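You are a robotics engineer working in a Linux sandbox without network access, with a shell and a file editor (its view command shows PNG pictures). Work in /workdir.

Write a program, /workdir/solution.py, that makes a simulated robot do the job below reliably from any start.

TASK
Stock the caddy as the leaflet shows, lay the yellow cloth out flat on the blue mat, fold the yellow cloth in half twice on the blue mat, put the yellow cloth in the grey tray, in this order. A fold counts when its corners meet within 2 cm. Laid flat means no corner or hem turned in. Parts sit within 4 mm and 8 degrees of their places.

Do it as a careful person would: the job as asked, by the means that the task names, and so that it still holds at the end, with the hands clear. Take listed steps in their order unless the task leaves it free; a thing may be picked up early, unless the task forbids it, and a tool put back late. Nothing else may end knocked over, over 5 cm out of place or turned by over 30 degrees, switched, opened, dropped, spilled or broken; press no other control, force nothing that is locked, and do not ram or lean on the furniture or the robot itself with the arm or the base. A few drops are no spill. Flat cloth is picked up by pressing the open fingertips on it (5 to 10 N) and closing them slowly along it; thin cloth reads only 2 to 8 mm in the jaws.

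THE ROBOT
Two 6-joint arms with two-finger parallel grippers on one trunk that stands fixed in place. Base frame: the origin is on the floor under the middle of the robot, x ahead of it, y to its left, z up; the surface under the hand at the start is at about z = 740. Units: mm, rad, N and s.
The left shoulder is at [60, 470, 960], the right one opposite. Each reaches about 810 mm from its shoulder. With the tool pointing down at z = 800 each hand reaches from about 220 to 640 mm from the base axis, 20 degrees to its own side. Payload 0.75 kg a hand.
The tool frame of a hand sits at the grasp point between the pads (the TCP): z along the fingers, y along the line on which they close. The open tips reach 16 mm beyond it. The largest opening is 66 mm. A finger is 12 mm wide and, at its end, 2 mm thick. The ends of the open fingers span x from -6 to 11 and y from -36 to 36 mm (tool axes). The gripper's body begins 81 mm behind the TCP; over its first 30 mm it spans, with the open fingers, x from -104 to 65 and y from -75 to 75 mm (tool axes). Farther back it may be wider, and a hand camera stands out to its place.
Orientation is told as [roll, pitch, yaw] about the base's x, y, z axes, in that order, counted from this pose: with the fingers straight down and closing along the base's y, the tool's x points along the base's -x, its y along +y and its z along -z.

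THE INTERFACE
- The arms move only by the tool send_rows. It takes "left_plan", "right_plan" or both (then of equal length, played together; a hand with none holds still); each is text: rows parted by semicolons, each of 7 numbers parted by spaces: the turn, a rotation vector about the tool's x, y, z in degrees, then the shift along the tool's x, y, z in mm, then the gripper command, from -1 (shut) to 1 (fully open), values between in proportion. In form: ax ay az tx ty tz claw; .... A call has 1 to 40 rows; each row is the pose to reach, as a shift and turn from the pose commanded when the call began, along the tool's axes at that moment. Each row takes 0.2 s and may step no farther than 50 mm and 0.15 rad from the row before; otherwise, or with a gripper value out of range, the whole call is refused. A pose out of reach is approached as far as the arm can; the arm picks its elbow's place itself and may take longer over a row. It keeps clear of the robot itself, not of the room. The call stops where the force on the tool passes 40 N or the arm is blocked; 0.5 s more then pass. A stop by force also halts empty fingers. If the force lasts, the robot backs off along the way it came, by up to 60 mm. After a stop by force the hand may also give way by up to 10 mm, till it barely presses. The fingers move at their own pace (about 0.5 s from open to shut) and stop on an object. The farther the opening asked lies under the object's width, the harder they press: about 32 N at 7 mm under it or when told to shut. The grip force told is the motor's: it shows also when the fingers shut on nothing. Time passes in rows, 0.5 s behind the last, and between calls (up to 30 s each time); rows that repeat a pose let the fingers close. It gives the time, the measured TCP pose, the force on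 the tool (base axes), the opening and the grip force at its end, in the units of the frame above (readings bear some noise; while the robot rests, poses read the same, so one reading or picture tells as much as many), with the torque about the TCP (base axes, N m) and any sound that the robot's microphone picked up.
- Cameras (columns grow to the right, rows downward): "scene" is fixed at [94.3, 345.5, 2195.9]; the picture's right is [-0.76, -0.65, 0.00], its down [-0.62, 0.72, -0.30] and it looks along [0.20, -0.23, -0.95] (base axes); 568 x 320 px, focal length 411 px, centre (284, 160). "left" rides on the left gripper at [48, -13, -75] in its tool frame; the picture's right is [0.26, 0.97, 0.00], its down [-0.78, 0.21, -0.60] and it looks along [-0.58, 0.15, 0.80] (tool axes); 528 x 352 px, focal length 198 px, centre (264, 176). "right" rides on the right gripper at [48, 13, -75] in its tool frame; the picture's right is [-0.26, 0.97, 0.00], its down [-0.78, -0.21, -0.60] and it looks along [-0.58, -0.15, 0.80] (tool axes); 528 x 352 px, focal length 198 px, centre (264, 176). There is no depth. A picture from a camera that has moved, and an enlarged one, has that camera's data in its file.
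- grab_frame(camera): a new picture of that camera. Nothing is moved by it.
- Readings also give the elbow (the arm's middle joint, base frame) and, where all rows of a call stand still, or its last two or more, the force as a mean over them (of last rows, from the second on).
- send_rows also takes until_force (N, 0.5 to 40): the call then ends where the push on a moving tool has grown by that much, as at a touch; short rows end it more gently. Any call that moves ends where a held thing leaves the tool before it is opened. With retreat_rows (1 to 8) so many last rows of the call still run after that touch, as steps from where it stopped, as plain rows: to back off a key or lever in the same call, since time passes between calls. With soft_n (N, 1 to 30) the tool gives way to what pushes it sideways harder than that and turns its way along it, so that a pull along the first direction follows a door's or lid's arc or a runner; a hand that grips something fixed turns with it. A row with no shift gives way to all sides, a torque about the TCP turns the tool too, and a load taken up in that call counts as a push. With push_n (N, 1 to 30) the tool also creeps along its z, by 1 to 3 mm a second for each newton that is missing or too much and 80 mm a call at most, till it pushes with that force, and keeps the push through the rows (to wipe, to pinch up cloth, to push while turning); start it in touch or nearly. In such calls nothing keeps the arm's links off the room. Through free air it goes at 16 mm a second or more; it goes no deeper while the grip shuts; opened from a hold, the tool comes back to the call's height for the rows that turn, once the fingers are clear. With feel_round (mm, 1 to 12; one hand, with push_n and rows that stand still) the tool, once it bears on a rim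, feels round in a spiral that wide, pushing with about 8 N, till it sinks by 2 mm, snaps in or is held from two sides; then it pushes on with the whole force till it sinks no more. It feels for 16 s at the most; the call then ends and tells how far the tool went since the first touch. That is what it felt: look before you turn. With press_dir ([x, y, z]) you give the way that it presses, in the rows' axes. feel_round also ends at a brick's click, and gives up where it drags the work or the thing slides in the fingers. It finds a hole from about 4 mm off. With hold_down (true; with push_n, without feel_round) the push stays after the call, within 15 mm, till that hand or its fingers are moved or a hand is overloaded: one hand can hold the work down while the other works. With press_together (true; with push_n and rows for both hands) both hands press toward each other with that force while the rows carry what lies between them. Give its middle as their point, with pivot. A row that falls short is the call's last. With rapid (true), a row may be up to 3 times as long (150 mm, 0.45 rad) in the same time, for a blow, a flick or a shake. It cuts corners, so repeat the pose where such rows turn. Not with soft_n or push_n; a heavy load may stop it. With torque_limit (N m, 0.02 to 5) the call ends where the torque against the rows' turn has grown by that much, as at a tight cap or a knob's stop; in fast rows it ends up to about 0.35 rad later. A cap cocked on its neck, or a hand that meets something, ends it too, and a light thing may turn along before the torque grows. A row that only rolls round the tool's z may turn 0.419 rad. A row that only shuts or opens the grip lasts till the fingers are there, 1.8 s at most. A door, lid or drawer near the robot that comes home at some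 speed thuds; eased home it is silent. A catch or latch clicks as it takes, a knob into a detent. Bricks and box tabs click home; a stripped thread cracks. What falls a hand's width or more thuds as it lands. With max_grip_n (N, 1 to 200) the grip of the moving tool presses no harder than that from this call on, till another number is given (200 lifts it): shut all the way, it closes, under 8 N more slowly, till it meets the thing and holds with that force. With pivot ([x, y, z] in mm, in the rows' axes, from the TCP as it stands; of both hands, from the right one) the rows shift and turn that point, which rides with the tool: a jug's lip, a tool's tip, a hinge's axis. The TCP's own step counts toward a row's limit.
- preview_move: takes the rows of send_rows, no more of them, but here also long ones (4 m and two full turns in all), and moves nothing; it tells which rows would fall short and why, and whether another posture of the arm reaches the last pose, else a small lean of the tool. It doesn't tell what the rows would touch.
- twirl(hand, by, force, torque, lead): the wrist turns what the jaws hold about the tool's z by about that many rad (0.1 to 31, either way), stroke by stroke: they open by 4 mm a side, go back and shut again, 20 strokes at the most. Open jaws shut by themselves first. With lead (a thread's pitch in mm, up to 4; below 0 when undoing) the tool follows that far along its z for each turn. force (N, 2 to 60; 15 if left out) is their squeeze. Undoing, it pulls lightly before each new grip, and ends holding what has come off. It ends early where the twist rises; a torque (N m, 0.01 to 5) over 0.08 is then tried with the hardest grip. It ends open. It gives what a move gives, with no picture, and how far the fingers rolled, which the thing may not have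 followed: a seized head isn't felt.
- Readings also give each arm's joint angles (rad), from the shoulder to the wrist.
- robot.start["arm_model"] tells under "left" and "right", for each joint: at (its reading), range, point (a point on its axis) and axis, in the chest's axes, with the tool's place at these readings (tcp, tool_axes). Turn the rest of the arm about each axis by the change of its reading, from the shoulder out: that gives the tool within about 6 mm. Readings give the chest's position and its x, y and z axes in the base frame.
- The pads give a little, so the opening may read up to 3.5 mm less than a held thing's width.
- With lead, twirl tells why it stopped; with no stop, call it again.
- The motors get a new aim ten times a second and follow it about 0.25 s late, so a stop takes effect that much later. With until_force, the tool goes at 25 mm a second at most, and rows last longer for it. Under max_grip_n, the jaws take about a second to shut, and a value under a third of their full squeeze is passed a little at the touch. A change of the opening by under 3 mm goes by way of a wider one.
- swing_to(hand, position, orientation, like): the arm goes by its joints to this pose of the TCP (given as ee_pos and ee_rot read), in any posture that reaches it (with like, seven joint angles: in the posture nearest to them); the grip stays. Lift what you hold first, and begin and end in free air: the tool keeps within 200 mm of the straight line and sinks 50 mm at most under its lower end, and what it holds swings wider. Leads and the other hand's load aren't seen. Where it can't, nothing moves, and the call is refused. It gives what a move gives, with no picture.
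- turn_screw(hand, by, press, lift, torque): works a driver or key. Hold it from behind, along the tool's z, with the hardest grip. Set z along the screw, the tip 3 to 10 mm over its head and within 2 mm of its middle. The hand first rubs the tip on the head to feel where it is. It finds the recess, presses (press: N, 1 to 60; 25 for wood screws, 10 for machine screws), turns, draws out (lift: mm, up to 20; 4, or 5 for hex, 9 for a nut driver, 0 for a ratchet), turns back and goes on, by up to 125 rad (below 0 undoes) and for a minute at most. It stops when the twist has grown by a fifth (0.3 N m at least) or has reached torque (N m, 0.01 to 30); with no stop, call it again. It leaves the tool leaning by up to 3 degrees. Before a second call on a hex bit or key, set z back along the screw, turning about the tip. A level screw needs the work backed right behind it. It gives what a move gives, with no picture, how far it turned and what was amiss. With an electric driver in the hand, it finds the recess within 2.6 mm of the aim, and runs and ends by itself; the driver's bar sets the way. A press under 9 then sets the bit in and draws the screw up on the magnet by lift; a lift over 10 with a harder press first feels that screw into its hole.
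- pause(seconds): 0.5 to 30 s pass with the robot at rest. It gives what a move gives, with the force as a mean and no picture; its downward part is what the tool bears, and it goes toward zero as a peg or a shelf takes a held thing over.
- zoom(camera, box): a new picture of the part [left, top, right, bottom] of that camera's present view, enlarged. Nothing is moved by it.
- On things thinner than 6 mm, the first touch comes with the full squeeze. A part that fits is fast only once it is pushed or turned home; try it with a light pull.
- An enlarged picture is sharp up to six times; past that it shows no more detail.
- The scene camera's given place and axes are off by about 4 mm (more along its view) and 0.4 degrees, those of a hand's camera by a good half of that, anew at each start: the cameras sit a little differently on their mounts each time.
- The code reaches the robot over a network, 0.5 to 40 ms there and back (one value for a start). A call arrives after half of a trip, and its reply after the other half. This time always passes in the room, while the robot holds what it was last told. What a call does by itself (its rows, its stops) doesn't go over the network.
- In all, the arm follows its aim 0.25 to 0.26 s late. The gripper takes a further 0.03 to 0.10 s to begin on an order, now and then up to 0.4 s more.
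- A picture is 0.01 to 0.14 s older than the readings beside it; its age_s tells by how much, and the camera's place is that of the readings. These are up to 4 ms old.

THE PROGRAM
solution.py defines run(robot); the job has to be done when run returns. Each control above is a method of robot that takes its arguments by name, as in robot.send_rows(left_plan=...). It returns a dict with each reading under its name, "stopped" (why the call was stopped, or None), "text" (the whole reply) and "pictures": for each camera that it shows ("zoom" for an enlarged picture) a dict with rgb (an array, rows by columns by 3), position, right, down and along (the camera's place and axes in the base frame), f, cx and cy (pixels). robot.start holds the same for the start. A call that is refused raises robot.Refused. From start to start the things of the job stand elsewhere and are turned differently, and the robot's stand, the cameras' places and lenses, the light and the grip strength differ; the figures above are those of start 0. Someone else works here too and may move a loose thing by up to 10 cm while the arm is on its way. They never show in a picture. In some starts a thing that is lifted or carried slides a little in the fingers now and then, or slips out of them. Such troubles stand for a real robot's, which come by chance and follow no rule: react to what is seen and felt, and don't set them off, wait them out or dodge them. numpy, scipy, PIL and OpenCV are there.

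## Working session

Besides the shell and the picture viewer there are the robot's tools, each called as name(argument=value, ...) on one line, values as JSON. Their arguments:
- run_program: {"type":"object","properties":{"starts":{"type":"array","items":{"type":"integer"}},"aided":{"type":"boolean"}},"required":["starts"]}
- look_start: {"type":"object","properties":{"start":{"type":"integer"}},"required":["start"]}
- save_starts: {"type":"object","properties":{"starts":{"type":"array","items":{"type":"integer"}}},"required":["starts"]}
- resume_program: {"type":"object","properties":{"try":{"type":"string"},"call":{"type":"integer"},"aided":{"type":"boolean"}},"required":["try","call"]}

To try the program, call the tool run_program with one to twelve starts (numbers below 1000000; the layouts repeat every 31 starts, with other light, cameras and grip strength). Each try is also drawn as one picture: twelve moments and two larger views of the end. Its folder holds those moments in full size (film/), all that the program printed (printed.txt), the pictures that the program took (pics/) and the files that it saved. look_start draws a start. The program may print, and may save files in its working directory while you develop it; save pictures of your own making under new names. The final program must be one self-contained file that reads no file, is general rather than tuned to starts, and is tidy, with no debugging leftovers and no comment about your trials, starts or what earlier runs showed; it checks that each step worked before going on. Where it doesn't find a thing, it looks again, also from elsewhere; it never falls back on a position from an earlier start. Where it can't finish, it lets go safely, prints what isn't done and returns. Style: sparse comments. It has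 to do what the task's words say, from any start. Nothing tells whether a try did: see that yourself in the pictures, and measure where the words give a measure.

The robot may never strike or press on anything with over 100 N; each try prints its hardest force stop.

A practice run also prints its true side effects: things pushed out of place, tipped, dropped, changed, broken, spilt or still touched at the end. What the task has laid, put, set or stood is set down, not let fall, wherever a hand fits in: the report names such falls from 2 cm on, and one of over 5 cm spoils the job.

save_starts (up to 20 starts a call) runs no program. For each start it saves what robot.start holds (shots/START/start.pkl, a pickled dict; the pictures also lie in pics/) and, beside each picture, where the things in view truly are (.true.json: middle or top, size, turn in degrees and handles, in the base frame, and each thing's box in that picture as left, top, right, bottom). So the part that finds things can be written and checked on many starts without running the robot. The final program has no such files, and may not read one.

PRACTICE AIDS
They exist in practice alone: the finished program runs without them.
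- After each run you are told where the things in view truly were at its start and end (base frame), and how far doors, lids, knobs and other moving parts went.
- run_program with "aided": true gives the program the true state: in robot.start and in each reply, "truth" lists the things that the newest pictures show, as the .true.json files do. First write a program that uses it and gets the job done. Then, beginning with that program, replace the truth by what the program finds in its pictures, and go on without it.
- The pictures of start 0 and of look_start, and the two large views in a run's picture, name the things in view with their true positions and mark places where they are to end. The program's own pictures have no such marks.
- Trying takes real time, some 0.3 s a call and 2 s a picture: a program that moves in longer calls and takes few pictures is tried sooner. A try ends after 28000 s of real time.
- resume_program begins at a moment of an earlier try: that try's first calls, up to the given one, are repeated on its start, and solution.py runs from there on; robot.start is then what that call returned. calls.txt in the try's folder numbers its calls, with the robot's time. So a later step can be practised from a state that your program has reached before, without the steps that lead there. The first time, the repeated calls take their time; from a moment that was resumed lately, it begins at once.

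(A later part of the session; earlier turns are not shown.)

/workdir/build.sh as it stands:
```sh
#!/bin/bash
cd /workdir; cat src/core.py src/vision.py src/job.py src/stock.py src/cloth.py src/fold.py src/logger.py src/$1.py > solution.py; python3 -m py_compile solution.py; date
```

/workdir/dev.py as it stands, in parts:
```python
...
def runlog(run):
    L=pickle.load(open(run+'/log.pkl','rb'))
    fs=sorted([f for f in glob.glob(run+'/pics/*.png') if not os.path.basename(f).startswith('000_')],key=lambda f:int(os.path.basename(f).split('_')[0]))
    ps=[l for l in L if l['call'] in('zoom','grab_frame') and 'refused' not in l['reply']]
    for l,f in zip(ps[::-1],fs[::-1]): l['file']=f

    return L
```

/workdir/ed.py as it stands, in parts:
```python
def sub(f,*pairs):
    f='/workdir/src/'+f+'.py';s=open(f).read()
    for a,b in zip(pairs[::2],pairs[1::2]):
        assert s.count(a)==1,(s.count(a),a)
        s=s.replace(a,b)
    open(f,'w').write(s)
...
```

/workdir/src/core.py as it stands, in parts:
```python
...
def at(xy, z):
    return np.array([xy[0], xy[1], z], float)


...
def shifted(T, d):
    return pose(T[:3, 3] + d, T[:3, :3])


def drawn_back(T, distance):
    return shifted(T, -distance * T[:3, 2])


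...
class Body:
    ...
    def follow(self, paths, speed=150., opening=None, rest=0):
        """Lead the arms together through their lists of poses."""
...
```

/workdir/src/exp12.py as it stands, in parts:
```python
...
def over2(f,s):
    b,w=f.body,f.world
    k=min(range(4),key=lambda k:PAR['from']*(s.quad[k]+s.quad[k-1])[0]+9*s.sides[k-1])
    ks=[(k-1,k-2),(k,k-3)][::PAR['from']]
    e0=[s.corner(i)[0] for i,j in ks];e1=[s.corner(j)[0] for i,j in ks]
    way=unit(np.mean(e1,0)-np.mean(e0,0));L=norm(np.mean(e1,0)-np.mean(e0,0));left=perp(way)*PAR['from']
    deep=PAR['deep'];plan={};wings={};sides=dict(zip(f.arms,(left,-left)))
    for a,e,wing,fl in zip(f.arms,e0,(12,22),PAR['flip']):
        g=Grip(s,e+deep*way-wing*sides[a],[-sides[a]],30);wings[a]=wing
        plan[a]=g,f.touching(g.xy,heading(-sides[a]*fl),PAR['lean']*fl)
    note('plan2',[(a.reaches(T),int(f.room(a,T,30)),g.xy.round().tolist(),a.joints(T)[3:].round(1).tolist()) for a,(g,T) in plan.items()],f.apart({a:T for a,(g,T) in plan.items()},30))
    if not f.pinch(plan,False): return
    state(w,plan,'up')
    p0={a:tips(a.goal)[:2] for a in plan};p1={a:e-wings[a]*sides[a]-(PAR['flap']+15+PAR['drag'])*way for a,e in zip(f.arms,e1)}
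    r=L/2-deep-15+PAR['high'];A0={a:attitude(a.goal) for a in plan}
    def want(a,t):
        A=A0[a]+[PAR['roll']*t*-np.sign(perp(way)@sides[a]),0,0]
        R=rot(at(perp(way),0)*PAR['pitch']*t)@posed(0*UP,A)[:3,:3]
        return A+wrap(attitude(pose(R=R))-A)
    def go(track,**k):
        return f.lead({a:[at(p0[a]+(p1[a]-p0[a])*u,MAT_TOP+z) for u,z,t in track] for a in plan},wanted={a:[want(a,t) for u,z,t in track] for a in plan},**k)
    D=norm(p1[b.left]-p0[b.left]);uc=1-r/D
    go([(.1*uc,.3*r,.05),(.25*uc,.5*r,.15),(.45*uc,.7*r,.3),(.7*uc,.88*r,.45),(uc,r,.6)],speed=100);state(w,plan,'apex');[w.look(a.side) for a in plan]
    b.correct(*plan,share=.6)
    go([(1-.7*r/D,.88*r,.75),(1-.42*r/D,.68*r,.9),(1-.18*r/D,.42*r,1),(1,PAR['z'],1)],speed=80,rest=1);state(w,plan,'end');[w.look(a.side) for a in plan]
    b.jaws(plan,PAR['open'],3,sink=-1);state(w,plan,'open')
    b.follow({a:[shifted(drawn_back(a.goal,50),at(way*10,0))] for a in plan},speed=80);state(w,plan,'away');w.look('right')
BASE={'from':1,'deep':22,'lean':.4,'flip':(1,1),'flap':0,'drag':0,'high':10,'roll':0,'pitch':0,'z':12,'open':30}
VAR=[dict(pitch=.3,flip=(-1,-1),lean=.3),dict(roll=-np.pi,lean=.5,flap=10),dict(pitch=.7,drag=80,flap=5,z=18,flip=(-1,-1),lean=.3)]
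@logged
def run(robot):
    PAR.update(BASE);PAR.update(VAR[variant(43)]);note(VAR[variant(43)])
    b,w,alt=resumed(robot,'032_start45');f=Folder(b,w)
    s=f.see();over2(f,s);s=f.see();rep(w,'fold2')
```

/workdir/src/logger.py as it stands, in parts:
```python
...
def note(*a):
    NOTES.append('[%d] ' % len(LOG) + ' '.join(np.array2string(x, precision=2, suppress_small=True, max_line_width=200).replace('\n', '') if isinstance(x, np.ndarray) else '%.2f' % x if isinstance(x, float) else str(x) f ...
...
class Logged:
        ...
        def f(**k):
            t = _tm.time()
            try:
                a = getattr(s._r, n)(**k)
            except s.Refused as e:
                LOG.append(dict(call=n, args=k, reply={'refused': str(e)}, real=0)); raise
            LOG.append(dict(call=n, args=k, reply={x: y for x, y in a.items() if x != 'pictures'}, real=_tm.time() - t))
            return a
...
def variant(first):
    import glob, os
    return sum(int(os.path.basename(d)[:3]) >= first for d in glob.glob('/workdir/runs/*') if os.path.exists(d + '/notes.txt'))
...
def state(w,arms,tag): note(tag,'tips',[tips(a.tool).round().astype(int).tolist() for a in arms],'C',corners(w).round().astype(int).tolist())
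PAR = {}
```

```bash
cd /workdir && cat src/job.py src/stock.py ex.sh ed.py; cat t.py dry.py
```

```text
# ---------------------------------------------------------------- looking round

HIGH = TABLE + 290


class Worker:
    def __init__(self, body, world):
        self.body, self.world = body, world

    def room(self, arm, T, gap, ignore=()):
        """The least distance of hand, forearm and load, at this pose, from the other things."""
        X = arm.shape(T, gap, 1)
        X += [apply(T @ p.local(), p.hull()) for p in self.world.parts if p.holder is arm and p not in ignore]
        return self.world.clearance(np.vstack(X), ignore)

    def way_to(self, arm, T):
        """Up, across above whatever stands between, and down to T."""
        A = arm.goal
        for z in np.arange(max(min(A[2, 3], T[2, 3]), TABLE + 50), HIGH + 200, 25):
            up, over = (arm.within_reach(shifted(P, max(0, z - P[2, 3]) * UP)) for P in (A, T))
            way = [up] + arm.route(up, over)
            if z > HIGH or all(self.room(arm, P, OPEN) > 16 for P in way[1:-1]):
                return way + [T]
        return arm.route(A, T)

    def travel(self, arm, T, **options):
        arm.trim *= .5
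        return self.body.move(arm, *self.way_to(arm, T), **{'speed': 230., 'rest': 1, **options})

    def park(self, arm):
        self.travel(arm, arm.pointing(at(arm.shoulder[:2] * [1, 1.35] + [270, 0], HIGH)))

    def find_mat(self):
        world = self.world
        for arm in (None, self.body.left):
            if arm:
                self.park(arm)
            view = world.look('scene')
            if world.search(world.mat, [view]) and world.fit(view, world.mat):
                return view
        raise Failed('the blue mat was not found')

    def calibrate(self, arm):
        """Look at the mat in several postures to learn how arm and camera truly stand."""
        world, views, fitted = self.world, [], 0
        out = toward(arm.bearing(world.mat.xy))
        distance = norm(world.mat.xy - arm.shoulder[:2])
        for back, aside, z, spin, lean in ((90, 110, 300, -1.3, -.1), (170, 0, 400, 0, -.2),
                                           (90, -110, 300, 1.3, -.1), (260, 0, 220, 0, .25)):
            p = at(arm.shoulder[:2] + out * min(distance - back, 500) + perp(out) * aside, TABLE + z)
            self.travel(arm, arm.pointing(p, arm.bearing(p) + spin, lean), opening=OPEN)
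            views.append(world.look(arm.side))
            fitted += bool(world.fit(views[-1], world.mat))
        if fitted < 2:
            raise Failed('the %s hand camera does not find the mat' % arm.side)
        return views

    def sweep(self, arm, stations):
        views = []
        for bearing, distance, spin in stations:
            bearing, spin = np.sign(arm.shoulder[1]) * np.array([bearing, spin])
            p = at(arm.shoulder[:2] + toward(bearing) * distance, HIGH + 20)
            self.travel(arm, arm.pointing(p, bearing + spin))
            views += [self.world.look(arm.side)]
        return views + [self.overview()]

    def overview(self):
        return self.world.zoom('scene', block((TABLE, 230, 800, -120, 640), (TABLE + 120, 230, 800, -120, 640), (2, 2, 2)))

    def locate(self, thing, views, near=None):
        world = self.world
        before = thing.base, world.x.copy(), world.P.copy()
        if world.search(thing, views, near):
            if isinstance(thing, Leaflet) or any([world.fit(view, thing, .45) for view in views]):
                return True
        thing.base, world.x[:], world.P = before
        return False

    def seek(self, thing):
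        """Look for a thing from more and more places."""
        views = []
        for stations in ([(-.9, 470, 0), (-.1, 400, 0)], [(-.5, 560, .9), (-1.1, 300, -.6), (.2, 500, -1)]):
            views += self.sweep(self.body.right if thing is self.world.tray else self.body.left, stations)
            if self.locate(thing, views):
                return views
        raise Failed('the %s was not found' % thing.name)

    def refresh(self, views, *others):
        """Follow whatever has been moved since it was last seen."""
        world = self.world
        for thing in world.things[3:]:
            if thing.base is not None and not (thing.holder or thing.stocked or thing in others) \
                    and world.gone(thing, views):
                note('GONE', thing.name)
                self.locate(thing, views, thing.xy)
        for part in world.parts:
            if part.stocked:
                world.put(part, pose(world.caddy.seat(part)))

    def survey(self):
        body, world = self.body, self.world
        for arm in body.arms.values():
            body.swing(arm, arm.tool)
        self.park(body.right)
        scene = self.find_mat()
        views = self.calibrate(body.left)
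        views = self.sweep(body.left, [(-.5, 520, .3), (0, 480, -.4), (0, 250, -.3)]) + views + [scene]
        for thing in world.things[1:]:
            if not self.locate(thing, views) and thing is not world.tray:
                self.seek(thing)
        return views  # DEV


# ---------------------------------------------------------------- stocking the caddy

class Slipped(Exception):
    pass


class Stocker(Worker):
    SPINS = np.radians(np.arange(-165, 166, 15))

    def __init__(self, body, world):
        super().__init__(body, world)
        self.arm, self.caddy = body.left, world.caddy

    def best(self, options, gap, ignore):
        """Of these (tool pose, pose to come from, cost), the one within reach that leaves the hand most room."""
        arm, chosen, merit = self.arm, None, -np.inf
        for T, before, cost in sorted(options, key=lambda o: o[2]):
            if 15 - cost > merit and arm.reaches(T) and arm.reaches(before):
                cost += 12 * max(0, .7 - arm.joints(T)[4])
                room = min(self.room(arm, blend(T, before, t), gap, ignore) for t in (0, .5, 1))
                room = min(room, 15, np.vstack(arm.shape(T, gap, 0))[:, 2].min() - TABLE)
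                if room > 1 and room - cost > merit:
                    chosen, merit = T, room - cost
        note('best', ignore[0].name, merit)
        return chosen

    def grasp_for(self, part, gap, back, *ignore):
        p = apply(part.pose, part.grip_at * UP)
        poses = [(leaning(p, self.arm.bearing(p) + spin, lean), 2 * abs(spin) + 9 * abs(lean))
                 for spin in self.SPINS for lean in np.arange(-.9, .95, .1) if lean * np.cos(spin) > -.35]
        return self.best([(T, drawn_back(T, back), cost) for T, cost in poses], gap, [part, *ignore])

    def clear_way_to(self, part, gap, back):
        nearer = [p for p in self.world.parts if not p.stocked and norm(p.xy - part.xy) < 230
                  and norm(p.xy - self.arm.shoulder[:2]) < norm(part.xy - self.arm.shoulder[:2])]
        if not nearer:
            raise Failed('the hand cannot get at the %s' % part.name)
        other = min(nearer, key=lambda p: (self.grasp_for(part, gap, back, p) is None, norm(p.xy - part.xy)))
        if self.pick(other):
            self.stand_aside(other, part.xy)

    def holds(self, part):
        return abs(self.arm.gap - 2 * part.radius + 1.5) < 6

    def pick(self, part):
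        """Take the standing part. False if it was not where it had been seen, or not caught."""
        arm, body, world = self.arm, self.body, self.world
        gap, back = min(OPEN, 2 * part.radius + 22), part.height - part.grip_at + TIP + 18
        T = self.grasp_for(part, gap, back)
        if T is None:
            self.clear_way_to(part, gap, back)
            return False
        self.travel(arm, drawn_back(T, back), opening=OPEN)
        self.refresh([world.look(arm.side), self.overview()])
        if norm(part.xy - T[:2, 3]) > 12:
            return False
        world.loosen(part.slot, [3, 3, 0, 0, 0, 0])
        if not world.fit(world.zoom(arm.side, apply(part.pose, part.hull(10))), part, .4):
            self.seek(part)
            return False
        T = pose(apply(part.pose, part.grip_at * UP), T[:3, :3])
        body.move(arm, drawn_back(T, back - 14), opening=gap, speed=70)
        for z in (12, 0):
            body.correct(arm)
            body.move(arm, drawn_back(T, z), speed=90)
            note('down', arm.tool[:3, 3] - arm.goal[:3, 3], arm.force)
            if arm.tool[2, 3] - T[2, 3] > z + 9:
                body.move(arm, drawn_back(T, back))
                return False
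        body.jaws([arm], 2 * part.radius + 5)
        body.jaws([arm], max(0, 2 * part.radius - 14))
        note('closed', arm.gap)
        if not self.holds(part):
            body.jaws([arm], gap)
            body.move(arm, drawn_back(T, back))
            return False
        world.put(part, inv(arm.tool) @ part.pose, [1.5, 1.5, 1, .03, .03, 1e-4], arm)
        body.move(arm, shifted(T, 25 * UP), speed=70, rest=1)
        self.check_hold(part)
        return True

    def check_hold(self, part):
        """See how the part lies in the fingers; how far its foot has moved there since the last look."""
        world, before = self.world, part.local()
        if not self.holds(part):
            raise Slipped
        view = world.zoom(self.arm.side, apply(part.pose, part.hull(14)[:24]))
        for spread in (1, 5):
            world.loosen(part.slot, spread * np.array([1, 1, 1.5, .02, .02, 0]))
            if world.fit(view, part, .55 if spread == 1 else .4):
                break
        note('hold', (inv(before) @ part.local())[:3, 3], np.degrees(rotvec((inv(before) @ part.local())[:3, :3])), self.arm.gap)
        return norm(part.local()[:3, 3] - before[:3, 3])

    def standing_at(self, part, foot, like):
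        """The tool pose nearest to `like` that holds the part upright with its foot there."""
        axis = (like @ part.local())[:3, 2]
        R = rot(unit(np.cross(axis, UP)) * np.arccos(np.clip(axis[2], -1, 1))) @ like[:3, :3]
        return pose(foot - R @ part.local()[:3, 3], R)

    def release_for(self, part, foot):
        arm = self.arm
        turn = arm.bearing(foot) - heading(arm.tool[:, 1]) + np.pi / 2
        poses = [(self.standing_at(part, foot, pose(R=rot(0, 0, turn + spin)) @ arm.tool), 2 * abs(spin))
                 for spin in self.SPINS]
        return self.best([(T, shifted(T, 55 * UP), cost) for T, cost in poses], min(OPEN, 2 * part.radius + 10), [part])

    def let_go(self, part):
        arm, body = self.arm, self.body
        self.world.put(part, pose(part.pose[:3, 3]))
        body.jaws([arm], min(OPEN, 2 * part.radius + 10))
        body.move(arm, shifted(arm.goal, (part.pose[2, 3] + part.height + 18 - tips(arm.goal)[2]) * UP), speed=90)
        body.jaws([arm], OPEN)

    def stand_aside(self, part, away_from=(0, 0)):
        """Set the part down on a free spot within easy reach, to take it anew."""
        arm, world = self.arm, self.world
        spots = [np.array([x, y]) for x in range(290, 600, 30) for y in range(0, 580, 30)
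                 if norm(np.subtract((x, y), away_from)) > 240]
        for xy in sorted(spots, key=lambda s: norm(s - part.xy)):
            foot = at(xy, world.ground(xy))
            if 300 < norm(xy - arm.shoulder[:2]) < 540 and world.clearance(foot + part.hull()) > 45 \
                    and len({world.ground(xy + d[:2] * (part.radius + 6)) for d in ring(8)}) == 1:
                T = self.release_for(part, foot)
                if T is not None:
                    self.travel(arm, shifted(T, 25 * UP), speed=170)
                    self.check_hold(part)
                    self.body.move(arm, self.standing_at(part, foot + 9 * UP, T), speed=50)
                    self.body.correct(arm)
                    self.body.move(arm, self.standing_at(part, foot - 2 * UP, T), speed=30)
                    return self.let_go(part)
        raise Failed('there is no room to set the %s down' % part.name)

    def sight_caddy(self, part):
        """Measure the caddy from the hand. False if it had to be looked for."""
        world, caddy = self.world, self.caddy
        view = world.look(self.arm.side)
        world.loosen(caddy.slot, [2, 2, .3, .002, .002, .015])
        found = world.fit(view, caddy, .5) is not False
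        if not found and not self.locate(caddy, [view, self.overview()], caddy.xy):
            self.seek(caddy)
        self.refresh([view], part)
        return found

    def insert(self, part):
        """Put the held part into its hole. False if it is still in the hand."""
        arm, body, caddy = self.arm, self.body, self.caddy
        depth = caddy.height - caddy.FLOOR
        T = self.release_for(part, caddy.seat(part))
        if T is None or T[2, 2] > -.85:
            self.stand_aside(part)
            return True

        def lower(height, aside=(0, 0), **options):
            body.move(arm, *(self.standing_at(part, caddy.seat(part) + at(d, height), T)
                             for d in np.reshape(aside, (-1, 2))), **options)
            if not self.holds(part):
                raise Slipped
            note('lower', height, part.pose[:3, 3] - caddy.seat(part), np.degrees(part.pose[:2, 2]), arm.force, arm.way)
            return part.pose[:3, 3] - caddy.seat(part)

        self.travel(arm, shifted(T, (depth + 60) * UP), speed=170)
        self.check_hold(part)
        if not self.sight_caddy(part):
            return False
        lower(depth + 18, speed=90, rest=1)
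        body.correct(arm)
        self.check_hold(part)
        if not self.sight_caddy(part):
            return False
        for height, share in ((11, .8), (7, .6), (3.5, .5)):
            lower(depth + height, speed=30)
            body.correct(arm, share=share)
        miss = lower(depth - 7, speed=25)
        for reach in (1.2, 2.5):
            if miss[2] > depth - 3.5:
                miss = lower(depth - 7, np.vstack([ring(8)[:, :2] * reach, (0, 0)]), speed=30)
        if miss[2] > depth - 3.5:
            lower(depth + 25, speed=60)
            return False
        miss = lower(-2, speed=45)
        if miss[2] > 2:
            miss = lower(-4, np.vstack([ring(6)[:, :2] * 1.2, (0, 0)]), speed=30)
        self.let_go(part)
        return True

    def sits(self, part):
        """Whether the hand camera shows the part down in its hole."""
        world, caddy = self.world, self.caddy
        self.sight_caddy(part)
        if norm(part.xy - caddy.seat(part)[:2]) > 15:
            return False
        world.put(part, pose(caddy.seat(part)), [.5, .5, 6, .02, .02, 1e-4])
        view = world.zoom(self.arm.side, apply(part.pose, part.hull(12)))
        fitted = world.fit(view, part, .35)
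        note('sits', part.pose[:3, 3] - caddy.seat(part))
        return fitted and norm(part.pose[:3, 3] - caddy.seat(part)) < 4

    def stock(self, part):
        for _ in range(10):
            try:
                if (part.holder or self.pick(part)) and self.insert(part) and self.sits(part):
                    part.stocked = True
                    return
            except Slipped:
                note('SLIPPED', self.body.reply['text'][:300])
                self.world.put(part, None)
                self.body.jaws([self.arm], OPEN)
                self.seek(part)
        raise Failed('the %s did not go into the caddy' % part.name)
#!/bin/bash
# ex.sh runs... : notes + tops + hand pictures
cd /workdir
for r in "$@"; do grep -v -e '^\[5\] cloth' -e real -e lies runs/$r*/notes.txt; done
python3 - "$@" <<'P'
from dev import *
import sys
rows=[]
for r in sys.argv[1:]:
    d=glob.glob('runs/'+r+'*')[0];ims=[]
    for k,l in enumerate(runlog(d)):
        f=d+'/top_%03d.png'%(k+1)
        if os.path.exists(f):
            if k<6: continue
            t=cv2.imread(f)[:,:,::-1]
            m=(t[...,0].astype(int)-t[...,2]>90);y,x=[int(np.clip(np.median(c),h,len(t)-h)) for c,h in zip(np.nonzero(m),(150,188))]
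            ims.append(cv2.resize(t[y-150:y+150,x-187:x+188],(312,250),interpolation=cv2.INTER_AREA))
        elif 'file' in l: ims.append(cv2.resize(cv2.imread(l['file'])[:,44:-44,::-1],(312,250),interpolation=cv2.INTER_AREA))
        else: continue
        cv2.putText(ims[-1],str(k+1),(3,16),0,.6,(255,255,255),2)
    rows+=ims+[np.zeros((9,9,3),np.uint8)]*(-len(ims)%6)
save('v/a.png',tile(rows,6))
P
def sub(f,*pairs):
    f='/workdir/src/'+f+'.py';s=open(f).read()
    for a,b in zip(pairs[::2],pairs[1::2]):
        assert s.count(a)==1,(s.count(a),a)
        s=s.replace(a,b)
    open(f,'w').write(s)
def redef(f,name,new):
    """replace the def/class that begins with `name` (with its indent)"""
    f='/workdir/src/'+f+'.py';L=open(f).read().split('\n')
    k=[i for i,l in enumerate(L) if l.startswith(name)];assert len(k)==1,(name,k)
    i=k[0];ind=len(name)-len(name.lstrip());j=i+1
    while j<len(L) and (not L[j].strip() or len(L[j])-len(L[j].lstrip())>ind): j+=1
    while not L[j-1].strip(): j-=1
    L[i:j]=new.strip('\n').split('\n') if new else []
    open(f,'w').write('\n'.join(L))
from dry import *
exec(open('src/exp12.py').read())
for v in VAR:
    b,w=dry('042_start45',26,'032_start45');f=Folder(b,w);state=lambda *a:0;PAR.update(BASE);PAR.update(v);NOTES.clear()
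    s=f.see();over2(f,s);print(v,*[n for n in NOTES if 'steer' in n or 'plan' in n],[a.q[3:] for a in f.arms],sep='\n')
# dry run: a kinematic robot that shows stored pictures
from hv import *
class Dry:
    Refused=Exception
    def __init__(s,b): s.b=b;s.start=b.robot.start;s.t=0
    def send_rows(s,**k):
        r=dict(stopped=None,text='',time_s=s.t)
        for h,a in s.b.arms.items():
            T,g=a.read,a.gap
            if h+'_plan' in k:
                v=np.array(k[h+'_plan'].split(';')[-1].split(),float);q=a.joints(a.aim@pose(v[3:6],rot(np.radians(v[:3]))));T=a.forward(q-a.lead(q,a.way));g=max(2,(v[6]+1)*33)
            r.update({h+'_ee_pos':T[:3,3],h+'_ee_rot':Rotation.from_matrix(T[:3,:3]@DOWN).as_euler('xyz'),h+'_finger_gap':g,h+'_contact_force':[0,0,0]})
        return r
    def grab_frame(s,camera,box=None):
        if camera=='scene': p=s.pic
        else:
            a=s.b.arms[camera];C=a.read@a.mount;p=dict(s.start['pictures'][camera],position=C[:3,3],right=C[:3,0],down=C[:3,1],along=C[:3,2]);p['rgb']=0*p['rgb']
        return dict(pictures={camera:p,'zoom':p})
    zoom=grab_frame
import lib
def dry(run,call,base=None):
    b,w=world_of(base or run);L=runlog('runs/'+run);b.take([l['reply'] for l in L[:call] if 'left_ee_pos' in l['reply']][-1])
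    for a in b.arms.values(): a.aim=a.read;a.goal=a.tool
    b.robot=Dry(b);b.robot.pic=load(L[call-1]['file']);lib.show=lambda *a:0;lib.state=lambda *a:0
    return b,w
if __name__=='__main__':
    for run,call in (('031_start10',241),('031_start13',212),('031_start5',261),('031_start12',254)):
        b,w=dry(run,call);f=Folder(b,w);NOTES.clear()
        def stop(a): Folder.put_down(f,a);raise StopIteration
        f.put_down=stop
        try: f.flatten()
        except StopIteration: pass
        print('\n'.join(n for n in NOTES if 'press' not in n and 'shut' not in n and 'room [60, 60]' not in n and 'unmoved' not in n))
```

```bash
cd /workdir && python3 - <<'P'
from ed import *
sub('exp12',"zip(f.arms,e0,(12,22),PAR['flip'])","zip(f.arms,e0,PAR['wings'],PAR['flip'])","[-sides[a]],30);wings","[-sides[a]],PAR['o']);wings",
"    b.follow({a:[shifted(drawn_back(a.goal,50),at(way*10,0))] for a in plan},speed=80)","    if PAR.get('sweep'): b.follow({a:[shifted(a.goal,at(way*PAR['sweep'],0))] for a in plan},speed=60);state(w,plan,'swept')\n    b.follow({a:[shifted(drawn_back(a.goal,50),at(way*10,0))] for a in plan},speed=80)",
"BASE={'from':1,'deep':22,","BASE={'o':42,'wings':(14,22),'from':1,'deep':28,",
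"VAR=[dict(pitch=.3,flip=(-1,-1),lean=.3),dict(roll=-np.pi,lean=.5,flap=10),dict(pitch=.7,drag=80,flap=5,z=18,flip=(-1,-1),lean=.3)]",
"VAR=[dict(roll=-np.pi/2,lean=.55,flap=0),dict(roll=-np.pi,lean=.6,flap=5),dict(pitch=.6,flap=10,z=9,flip=(-1,-1),lean=.35,sweep=50)]",
"PAR.update(VAR[variant(43)]);note(VAR[variant(43)])","PAR.update(VAR[variant(46)]);note(VAR[variant(46)])")
P
./build.sh exp12 && python3 t.py
```

```text
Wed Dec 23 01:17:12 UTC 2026
{'roll': -1.5707963267948966, 'lean': 0.55, 'flap': 0}
[0] plan2 [(np.True_, 47, [298.0, 32.0], [-1.0, 0.4, 1.6]), (np.True_, 34, [294.0, -70.0], [1.3, 0.3, -1.8])] 46.95
[0] steer room [60, 57] apart 36.13 short [0, 0] end [[-1, 1, 0], [2, 0, 1]]
[0] steer room [60, 60] apart inf short [0, 0] end [[-3, -9, 0], [3, 0, 1]]
[array([-0.69,  1.04, -0.  ]), array([0.63, 0.88, 0.11])]
{'roll': -3.141592653589793, 'lean': 0.6, 'flap': 5}
[0] plan2 [(np.True_, 48, [298.0, 32.0], [-1.2, 0.4, 1.8]), (np.True_, 33, [294.0, -70.0], [1.6, 0.3, -2.1])] inf
[0] steer room [60, 57] apart 50.99 short [0, 0] end [[-2, 2, 0], [2, 0, 1]]
[0] steer room [60, 52] apart inf short [0, 0] end [[-6, -4, 0], [5, 0, 1]]
[array([-0.62,  1.06, -1.59]), array([0.72, 0.84, 1.55])]
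{'pitch': 0.6, 'flap': 10, 'z': 9, 'flip': (-1, -1), 'lean': 0.35, 'sweep': 50}
[0] plan2 [(np.True_, 46, [298.0, 32.0], [-0.4, 0.5, -2.1]), (np.True_, 35, [294.0, -70.0], [0.4, 0.4, 2.2])] 38.67
[0] steer room [58, 50] apart 34.22 short [0, 0] end [[0, 0, -1], [0, 0, 0]]
[0] steer room [60, 60] apart 59.00 short [0, 0] end [[-1, -18, -32], [1, 10, -13]]
[array([-0.53,  1.25, -1.93]), array([0.68, 1.57, 2.06])]
```

resume_program(try="042_start45", call=302, aided=true)

```text
start 45: the program ran to its end; ended at 485 s after 22 calls; force stops 0; side effects: none; picture: runs/046_start45/film.png
truly, at the start (base frame, mm): cleaning caddy middle [335.0, 417.0, 757.0], turned 80.0 degrees; alcohol dispenser middle [383.0, 232.0, 789.0], turned -150.0 degrees; flux remover can middle [557.0, 330.0, 802.0], turned -53.0 degrees; lacquer bottle middle [452.0, 410.0, 786.0], turned -99.0 degrees; swab tube middle [566.0, 34.0, 794.0], turned 178.0 degrees; flux bottle middle [463.0, 266.0, 790.0], turned -80.0 degrees; solder tube middle [603.0, 207.0, 780.0], turned -58.0 degrees; yellow cloth middle [613.0, -384.0, 758.0], its own corners [[575.0, -414.0, 741.0], [633.0, -459.0, 743.0], [700.0, -308.0, 741.0], [555.0, -353.0, 746.0]], 27% lying open; blue mat top [425.0, -40.0, 742.0], turned -90.0 degrees; clean tray top [358.0, -375.0, 744.0], turned -90.0 degrees; grey tray middle [358.0, -375.0, 750.0], turned -90.0 degrees
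truly, at the end (base frame, mm): cleaning caddy middle [335.0, 417.0, 757.0], turned 80.0 degrees; alcohol dispenser middle [299.0, 361.0, 794.0], turned -137.0 degrees; flux remover can middle [310.0, 429.0, 807.0], turned -107.0 degrees; lacquer bottle middle [318.0, 486.0, 791.0], turned 169.0 degrees; swab tube middle [360.0, 351.0, 797.0], turned 64.0 degrees; flux bottle middle [371.0, 417.0, 795.0], turned -62.0 degrees; solder tube middle [382.0, 476.0, 785.0], turned -45.0 degrees; yellow cloth middle [488.0, -39.0, 747.0], its own corners [[531.0, -94.0, 768.0], [520.0, -102.0, 744.0], [534.0, -113.0, 743.0], [470.0, -48.0, 746.0]], 24% lying open; blue mat top [425.0, -40.0, 742.0], turned -90.0 degrees; clean tray top [358.0, -375.0, 744.0], turned -90.0 degrees; grey tray middle [358.0, -375.0, 750.0], turned -90.0 degrees
```

resume_program(try="042_start45", call=302, aided=true)

```text
start 45: the program ran to its end; ended at 494 s after 22 calls; force stops 0; side effects: none; picture: runs/047_start45/film.png
truly, at the start (base frame, mm): cleaning caddy middle [335.0, 417.0, 757.0], turned 80.0 degrees; alcohol dispenser middle [383.0, 232.0, 789.0], turned -150.0 degrees; flux remover can middle [557.0, 330.0, 802.0], turned -53.0 degrees; lacquer bottle middle [452.0, 410.0, 786.0], turned -99.0 degrees; swab tube middle [566.0, 34.0, 794.0], turned 178.0 degrees; flux bottle middle [463.0, 266.0, 790.0], turned -80.0 degrees; solder tube middle [603.0, 207.0, 780.0], turned -58.0 degrees; yellow cloth middle [613.0, -384.0, 758.0], its own corners [[575.0, -414.0, 741.0], [633.0, -459.0, 743.0], [700.0, -308.0, 741.0], [555.0, -353.0, 746.0]], 27% lying open; blue mat top [425.0, -40.0, 742.0], turned -90.0 degrees; clean tray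 top [358.0, -375.0, 744.0], turned -90.0 degrees; grey tray middle [358.0, -375.0, 750.0], turned -90.0 degrees
truly, at the end (base frame, mm): cleaning caddy middle [335.0, 417.0, 757.0], turned 80.0 degrees; alcohol dispenser middle [299.0, 361.0, 794.0], turned -137.0 degrees; flux remover can middle [310.0, 429.0, 807.0], turned -107.0 degrees; lacquer bottle middle [318.0, 486.0, 791.0], turned 169.0 degrees; swab tube middle [360.0, 351.0, 797.0], turned 64.0 degrees; flux bottle middle [371.0, 417.0, 795.0], turned -62.0 degrees; solder tube middle [382.0, 476.0, 785.0], turned -45.0 degrees; yellow cloth middle [489.0, -41.0, 749.0], its own corners [[560.0, -101.0, 773.0], [521.0, -99.0, 744.0], [536.0, -113.0, 743.0], [469.0, -44.0, 746.0]], 25% lying open; blue mat top [425.0, -40.0, 742.0], turned -90.0 degrees; clean tray top [358.0, -375.0, 744.0], turned -90.0 degrees; grey tray middle [358.0, -375.0, 750.0], turned -90.0 degrees
```

resume_program(try="042_start45", call=302, aided=true)

```text
start 45: the program ran to its end; ended at 487 s after 24 calls; force stops 0; side effects: none; picture: runs/048_start45/film.png
truly, at the start (base frame, mm): cleaning caddy middle [335.0, 417.0, 757.0], turned 80.0 degrees; alcohol dispenser middle [383.0, 232.0, 789.0], turned -150.0 degrees; flux remover can middle [557.0, 330.0, 802.0], turned -53.0 degrees; lacquer bottle middle [452.0, 410.0, 786.0], turned -99.0 degrees; swab tube middle [566.0, 34.0, 794.0], turned 178.0 degrees; flux bottle middle [463.0, 266.0, 790.0], turned -80.0 degrees; solder tube middle [603.0, 207.0, 780.0], turned -58.0 degrees; yellow cloth middle [613.0, -384.0, 758.0], its own corners [[575.0, -414.0, 741.0], [633.0, -459.0, 743.0], [700.0, -308.0, 741.0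], [555.0, -353.0, 746.0]], 27% lying open; blue mat top [425.0, -40.0, 742.0], turned -90.0 degrees; clean tray top [358.0, -375.0, 744.0], turned -90.0 degrees; grey tray middle [358.0, -375.0, 750.0], turned -90.0 degrees
truly, at the end (base frame, mm): cleaning caddy middle [335.0, 417.0, 757.0], turned 80.0 degrees; alcohol dispenser middle [299.0, 361.0, 794.0], turned -137.0 degrees; flux remover can middle [310.0, 429.0, 807.0], turned -107.0 degrees; lacquer bottle middle [318.0, 486.0, 791.0], turned 169.0 degrees; swab tube middle [360.0, 351.0, 797.0], turned 64.0 degrees; flux bottle middle [371.0, 417.0, 795.0], turned -62.0 degrees; solder tube middle [382.0, 476.0, 785.0], turned -45.0 degrees; yellow cloth middle [486.0, -44.0, 748.0], its own corners [[503.0, -110.0, 772.0], [515.0, -103.0, 745.0], [529.0, -118.0, 743.0], [496.0, -106.0, 758.0]], 22% lying open; blue mat top [425.0, -40.0, 742.0], turned -90.0 degrees; clean tray top [358.0, -375.0, 744.0], turned -90.0 degrees; grey tray middle [358.0, -375.0, 750.0], turned -90.0 degrees
```

```bash
cd /workdir && ./ex.sh 046 047 048 | grep -v steer
```

```text
[0] {'roll': -1.5707963267948966, 'lean': 0.55, 'flap': 0}
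[3] site 2.64 [385.02  -9.67] 0.00
[5] plan2 [(np.True_, 47, [298.0, 31.0], [-1.0, 0.4, 1.6]), (np.True_, 34, [294.0, -70.0], [1.3, 0.3, -1.8])] 46.51
[9] press left [ 2.49 -1.83  5.47] 19.10 42
[9] press right [2.65 1.03 2.79] 20.50 42
[10] nipped [2.7, 2.7] [[1.0, -4.0, 5.0], [3.0, 3.0, 3.0]]
[11] up tips [[297, 28, 770], [294, -66, 768]] C [[279, -77, 756], [520, -98, 745], [528, -113, 743], [250, -83, 743]]
[12] apex tips [[426, 18, 848], [421, -78, 849]] C [[400, -75, 844], [518, -98, 745], [527, -113, 743], [400, -23, 772]]
[15] end tips [[530, 3, 756], [522, -82, 753]] C [[504, -70, 750], [513, -102, 744], [526, -114, 743], [463, -45, 746]]
[18] open tips [[543, 14, 758], [530, -93, 752]] C [[513, -79, 763], [515, -104, 743], [528, -116, 742], [466, -49, 746]]
[19] away tips [[551, 44, 791], [538, -120, 794]] C [[527, -94, 768], [516, -102, 744], [530, -113, 743], [466, -48, 746]]
[22] cloth [[ 527  -93  768] [ 516 -101  744] [ 530 -112  743] [ 466  -47  746]] 0.24 769.00 area 136.30 [79 27 17 91]
[22] ===== fold2 [18. 28. 32. 74. 80. 91.]
[0] {'roll': -3.141592653589793, 'lean': 0.6, 'flap': 5}
[3] site 2.64 [385.02  -9.67] 0.00
[5] plan2 [(np.True_, 48, [298.0, 31.0], [-1.2, 0.4, 1.8]), (np.True_, 33, [294.0, -70.0], [1.6, 0.3, -2.1])] inf
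[9] press left [ 3.56 -1.7   5.51] 18.70 42
[9] press right [2.99 2.35 2.95] 18.10 42
[10] nipped [3.9, 2.3] [[3.0, -4.0, 5.0], [4.0, 4.0, 3.0]]
[11] up tips [[298, 28, 770], [293, -67, 767]] C [[277, -79, 756], [522, -98, 745], [530, -114, 743], [254, -82, 744]]
[12] apex tips [[417, 13, 851], [411, -74, 849]] C [[393, -61, 844], [520, -100, 745], [529, -114, 743], [370, -25, 781]]
[15] end tips [[537, 17, 753], [526, -94, 755]] C [[532, -75, 765], [518, -99, 743], [532, -112, 743], [466, -43, 750]]
[18] open tips [[542, 21, 752], [531, -101, 754]] C [[555, -95, 774], [517, -99, 744], [532, -113, 743], [465, -44, 746]]
[19] away tips [[550, 49, 791], [536, -129, 793]] C [[556, -101, 773], [517, -99, 744], [532, -113, 743], [465, -44, 746]]
[22] cloth [[ 556 -100  773] [ 517  -98  744] [ 532 -112  743] [ 465  -43  746]] 0.25 776.00 area 138.06 [110  48  20  96]
[22] ===== fold2 [ 21.  40.  49.  76.  96. 111.]
[0] {'pitch': 0.6, 'flap': 10, 'z': 9, 'flip': (-1, -1), 'lean': 0.35, 'sweep': 50}
[3] site 2.64 [385.02  -9.67] 0.00
[5] plan2 [(np.True_, 46, [298.0, 31.0], [-0.4, 0.5, -2.1]), (np.True_, 35, [294.0, -70.0], [0.4, 0.4, 2.2])] 38.24
[9] press left [ 1.36 -0.46  3.03] 18.10 42
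[9] press right [0.29 0.95 0.33] 11.00 42
[11] nipped [2.0, 2.0] [[-0.0, -5.0, 3.0], [-1.0, 3.0, 1.0]]
[12] up tips [[299, 25, 773], [295, -63, 772]] C [[276, -84, 768], [520, -99, 745], [527, -115, 743], [285, -90, 768]]
[13] apex tips [[421, 18, 856], [415, -78, 858]] C [[397, -101, 858], [521, -98, 745], [528, -114, 743], [402, -104, 856]]
[16] end tips [[525, 9, 754], [518, -84, 755]] C [[499, -106, 755], [513, -99, 744], [527, -114, 743], [504, -109, 752]]
[19] open tips [[529, 13, 751], [522, -89, 754]] C [[488, -105, 757], [512, -102, 745], [526, -117, 743], [492, -106, 756]]
[20] swept tips [[538, 10, 756], [531, -90, 754]] C [[498, -110, 757], [511, -103, 744], [525, -118, 743], [499, -110, 756]]
[21] away tips [[553, 39, 798], [558, -121, 799]] C [[499, -110, 772], [511, -103, 745], [525, -118, 743], [492, -106, 758]]
[24] cloth [[ 499 -109  772] [ 511 -102  745] [ 525 -117  743] [ 492 -105  758]] 0.22 772.00 area 131.24 [16 30 20 38]
[24] ===== fold2 [16. 21. 23. 30. 38. 40.]
```

View /workdir/v/a.png

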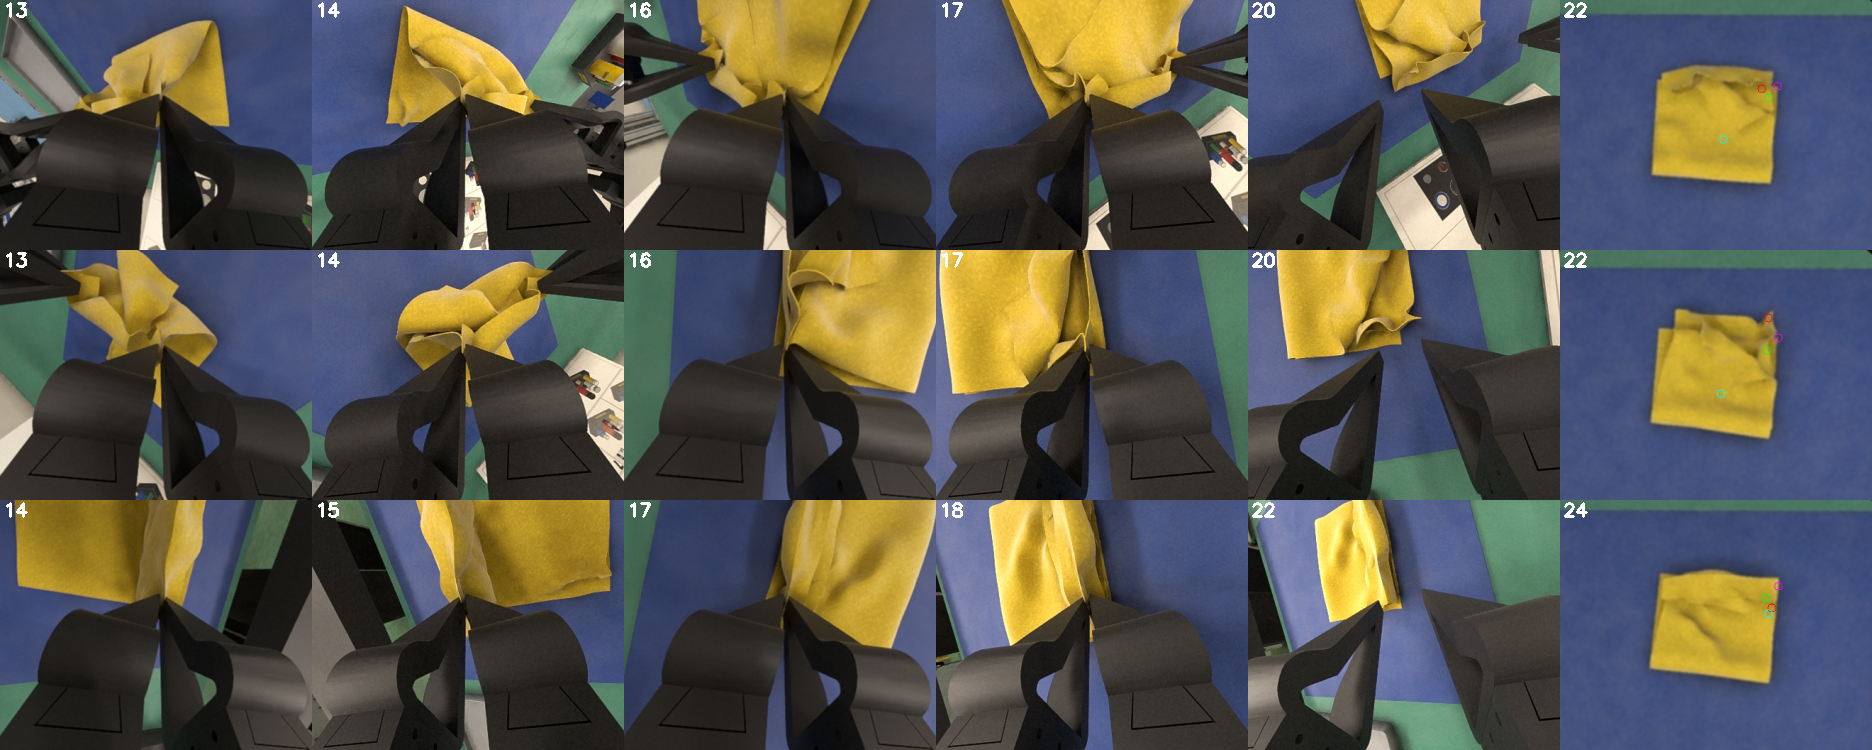

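```bash
cd /workdir && grep '^\[5\] cloth' runs/046*/notes.txt; python3 - <<'P'
from dev import *
for r in ('046','047','048','044','045'):
    d=glob.glob('runs/'+r+'*')[0];L=runlog(d)
    for k,l in enumerate(L[5:12],6):
        c=[t for t in l['reply'].get('truth',[]) if t['name']=='yellow cloth']
        if c: print(r,k,np.array(c[0]['own_corners'])[[0,3]].tolist(),l['reply'].get('right_finger_gap'),l['reply'].get('right_contact_force'),l['reply'].get('right_wrist_torque'),l['reply'].get('stopped'))
P
```

```text
[5] cloth [[ 262  -84  750] [ 538  -98  745] [ 543 -115  743] [ 262  -91  745]] 0.50 757.00 area 198.84 [  8 276  17 282]
046 6 [[266.0, -85.0, 750.0], [266.0, -92.0, 745.0]] 65.9 [-2.5, -3.9, 2.1] [0.02, 0.13, 0.08] None
046 7 [[266.0, -85.0, 750.0], [266.0, -92.0, 745.0]] 42.1 [-1.6, -2.5, 2.4] [-0.02, 0.09, 0.1] None
046 8 [[267.0, -76.0, 743.0], [267.0, -85.0, 742.0]] 42.1 [-2.2, -3.3, 7.2] [0.04, 0.19, 0.14] None
046 9 [[267.0, -75.0, 743.0], [267.0, -84.0, 742.0]] 42.1 [-2.6, -3.8, 20.5] [0.06, 0.32, 0.06] None
046 10 [[286.0, -78.0, 743.0], [288.0, -86.0, 742.0]] 2.7 [-1.3, -2.9, 18.5] [0.03, 0.08, 0.07] None
046 11 [[283.0, -77.0, 756.0], [254.0, -83.0, 743.0]] 2.0 [2.6, 3.5, -3.9] [-0.03, -0.07, -0.11] None
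046 12 [[404.0, -75.0, 844.0], [404.0, -23.0, 772.0]] 2.0 [-4.7, -2.0, 0.3] [0.06, -0.12, -0.08] None
047 6 [[266.0, -85.0, 750.0], [266.0, -92.0, 745.0]] 65.9 [-2.5, -3.8, 2.2] [0.06, 0.11, 0.08] None
047 7 [[266.0, -85.0, 750.0], [266.0, -92.0, 745.0]] 42.1 [-1.5, -2.5, 2.4] [0.02, 0.09, 0.11] None
047 8 [[267.0, -75.0, 743.0], [267.0, -85.0, 742.0]] 42.1 [-2.2, -3.2, 7.1] [0.06, 0.15, 0.13] None
047 9 [[268.0, -74.0, 743.0], [268.0, -83.0, 742.0]] 42.1 [-1.9, -0.8, 18.1] [0.14, 0.22, -0.01] None
047 10 [[288.0, -77.0, 743.0], [288.0, -86.0, 742.0]] 2.3 [-0.7, -1.4, 17.8] [-0.07, -0.07, 0.05] None
047 11 [[281.0, -79.0, 756.0], [258.0, -82.0, 744.0]] 2.0 [2.5, 3.3, -3.8] [-0.06, -0.05, -0.1] None
047 12 [[397.0, -61.0, 844.0], [374.0, -25.0, 781.0]] 2.0 [-4.5, 1.0, 0.2] [0.07, -0.14, -0.03] None
048 6 [[266.0, -85.0, 750.0], [266.0, -92.0, 745.0]] 65.9 [-2.4, -4.3, 2.0] [-0.08, 0.12, 0.04] None
048 7 [[266.0, -85.0, 750.0], [266.0, -92.0, 745.0]] 42.1 [-2.0, -2.9, 1.9] [-0.13, 0.07, 0.06] None
048 8 [[266.0, -85.0, 744.0], [266.0, -91.0, 743.0]] 42.1 [-2.3, -2.8, 2.4] [-0.09, 0.11, 0.09] None
048 9 [[265.0, -85.0, 744.0], [265.0, -92.0, 743.0]] 41.7 [1.4, 0.6, 11.0] [0.14, -0.15, -0.03] None
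048 10 [[274.0, -85.0, 747.0], [280.0, -91.0, 746.0]] 5.9 [-2.1, -0.9, 4.7] [0.08, -0.02, -0.02] stopped in row 8 (right hand): the held thing left the tool; the commanded pose is now the measured one
048 11 [[276.0, -85.0, 746.0], [283.0, -91.0, 744.0]] 2.0 [-0.2, -0.4, 7.6] [-0.05, 0.05, 0.03] None
048 12 [[280.0, -84.0, 768.0], [289.0, -90.0, 768.0]] 2.0 [2.0, 2.5, -3.8] [0.12, -0.09, -0.05] None
044 6 [[266.0, -85.0, 750.0], [266.0, -92.0, 745.0]] 65.9 [-3.3, -3.2, 2.0] [-0.02, 0.11, 0.1] None
044 7 [[266.0, -85.0, 750.0], [266.0, -92.0, 745.0]] 30.0 [-1.8, -1.9, 2.4] [-0.01, 0.13, 0.11] None
044 8 [[267.0, -78.0, 743.0], [267.0, -86.0, 742.0]] 30.0 [-2.0, -4.0, 6.9] [-0.03, 0.16, 0.11] None
044 9 [[267.0, -77.0, 743.0], [267.0, -86.0, 742.0]] 30.0 [-0.1, -0.7, 16.8] [-0.02, 0.1, 0.08] None
044 10 [[284.0, -78.0, 743.0], [269.0, -86.0, 744.0]] 2.0 [-2.0, -4.3, 19.0] [-0.1, -0.11, -0.06] None
044 11 [[282.0, -79.0, 751.0], [255.0, -79.0, 745.0]] 2.0 [2.4, 4.0, -2.6] [0.03, -0.09, -0.11] None
044 12 [[397.0, -64.0, 858.0], [321.0, 9.0, 755.0]] 2.0 [-4.5, -2.3, 0.6] [0.06, -0.11, -0.06] None
045 6 [[266.0, -85.0, 750.0], [266.0, -92.0, 745.0]] 65.9 [-2.4, -4.3, 2.1] [-0.13, 0.05, 0.11] None
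045 7 [[266.0, -85.0, 750.0], [266.0, -92.0, 745.0]] 30.0 [-2.0, -3.1, 1.7] [-0.14, 0.07, 0.05] None
045 8 [[266.0, -85.0, 744.0], [266.0, -91.0, 743.0]] 30.0 [-2.3, -3.1, 2.8] [-0.11, 0.1, 0.08] None
045 9 [[265.0, -85.0, 744.0], [266.0, -91.0, 744.0]] 30.0 [-0.5, -1.4, 13.7] [0.11, -0.13, -0.03] None
045 10 [[279.0, -79.0, 754.0], [266.0, -89.0, 745.0]] 5.1 [-0.3, -3.8, 16.6] [0.08, -0.1, -0.04] None
045 11 [[278.0, -80.0, 776.0], [256.0, -89.0, 745.0]] 2.0 [1.0, 1.1, -3.3] [0.1, -0.03, -0.04] None
045 12 [[326.0, -87.0, 869.0], [265.0, -29.0, 744.0]] 2.0 [-4.4, -2.4, 0.1] [0.01, -0.17, -0.04] None
```

```bash
cd /workdir && python3 - <<'P'
from dev import *
L=runlog('runs/048_start45')
for k,l in enumerate(L[18:22],19):
    print(k,l['reply'].get('stopped'),l['reply'].get('right_finger_gap'),l['reply'].get('left_finger_gap'),l['reply']['text'][:300].replace('\n',' | '))
P
```

```text
19 None 30.0 30.4 time_s: 479.0 | left_ee_pos: [526.3, 18.8, 753.8] | left_ee_rot: [-0.016, 0.585, 1.475] | left_contact_force: [-2.7, 3.0, 1.0] | left_wrist_torque: [-0.03, -0.06, 0.04] | left_finger_gap: 30.4 | left_gripper_force: 0.0 | left_joint angles: [0.625, 1.182, 0.0, 0.723, 0.595, 0.991, 1.831] | left_elbow: [304.0, 294.9,
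20 None 30.0 30.4 time_s: 479.9 | left_ee_pos: [535.5, 15.8, 758.3] | left_ee_rot: [-0.026, 0.593, 1.466] | left_contact_force: [-10.3, 7.3, 2.1] | left_wrist_torque: [-0.12, -0.07, 0.07] | left_finger_gap: 30.4 | left_gripper_force: 0.0 | left_joint angles: [0.618, 1.225, 0.0, 0.621, 0.585, 1.033, 1.852] | left_elbow: [307.0, 295.2
21 None 30.0 30.4 time_s: 481.2 | left_ee_pos: [551.0, 44.0, 800.0] | left_ee_rot: [-0.026, 0.595, 1.479] | left_contact_force: [11.0, -7.3, -3.5] | left_wrist_torque: [0.01, -0.1, 0.08] | left_finger_gap: 30.4 | left_gripper_force: 0.0 | left_joint angles: [0.564, 1.121, 0.0, 0.691, 0.585, 1.086, 1.834] | left_elbow: [309.9, 312.0,
22 None None None taken
```

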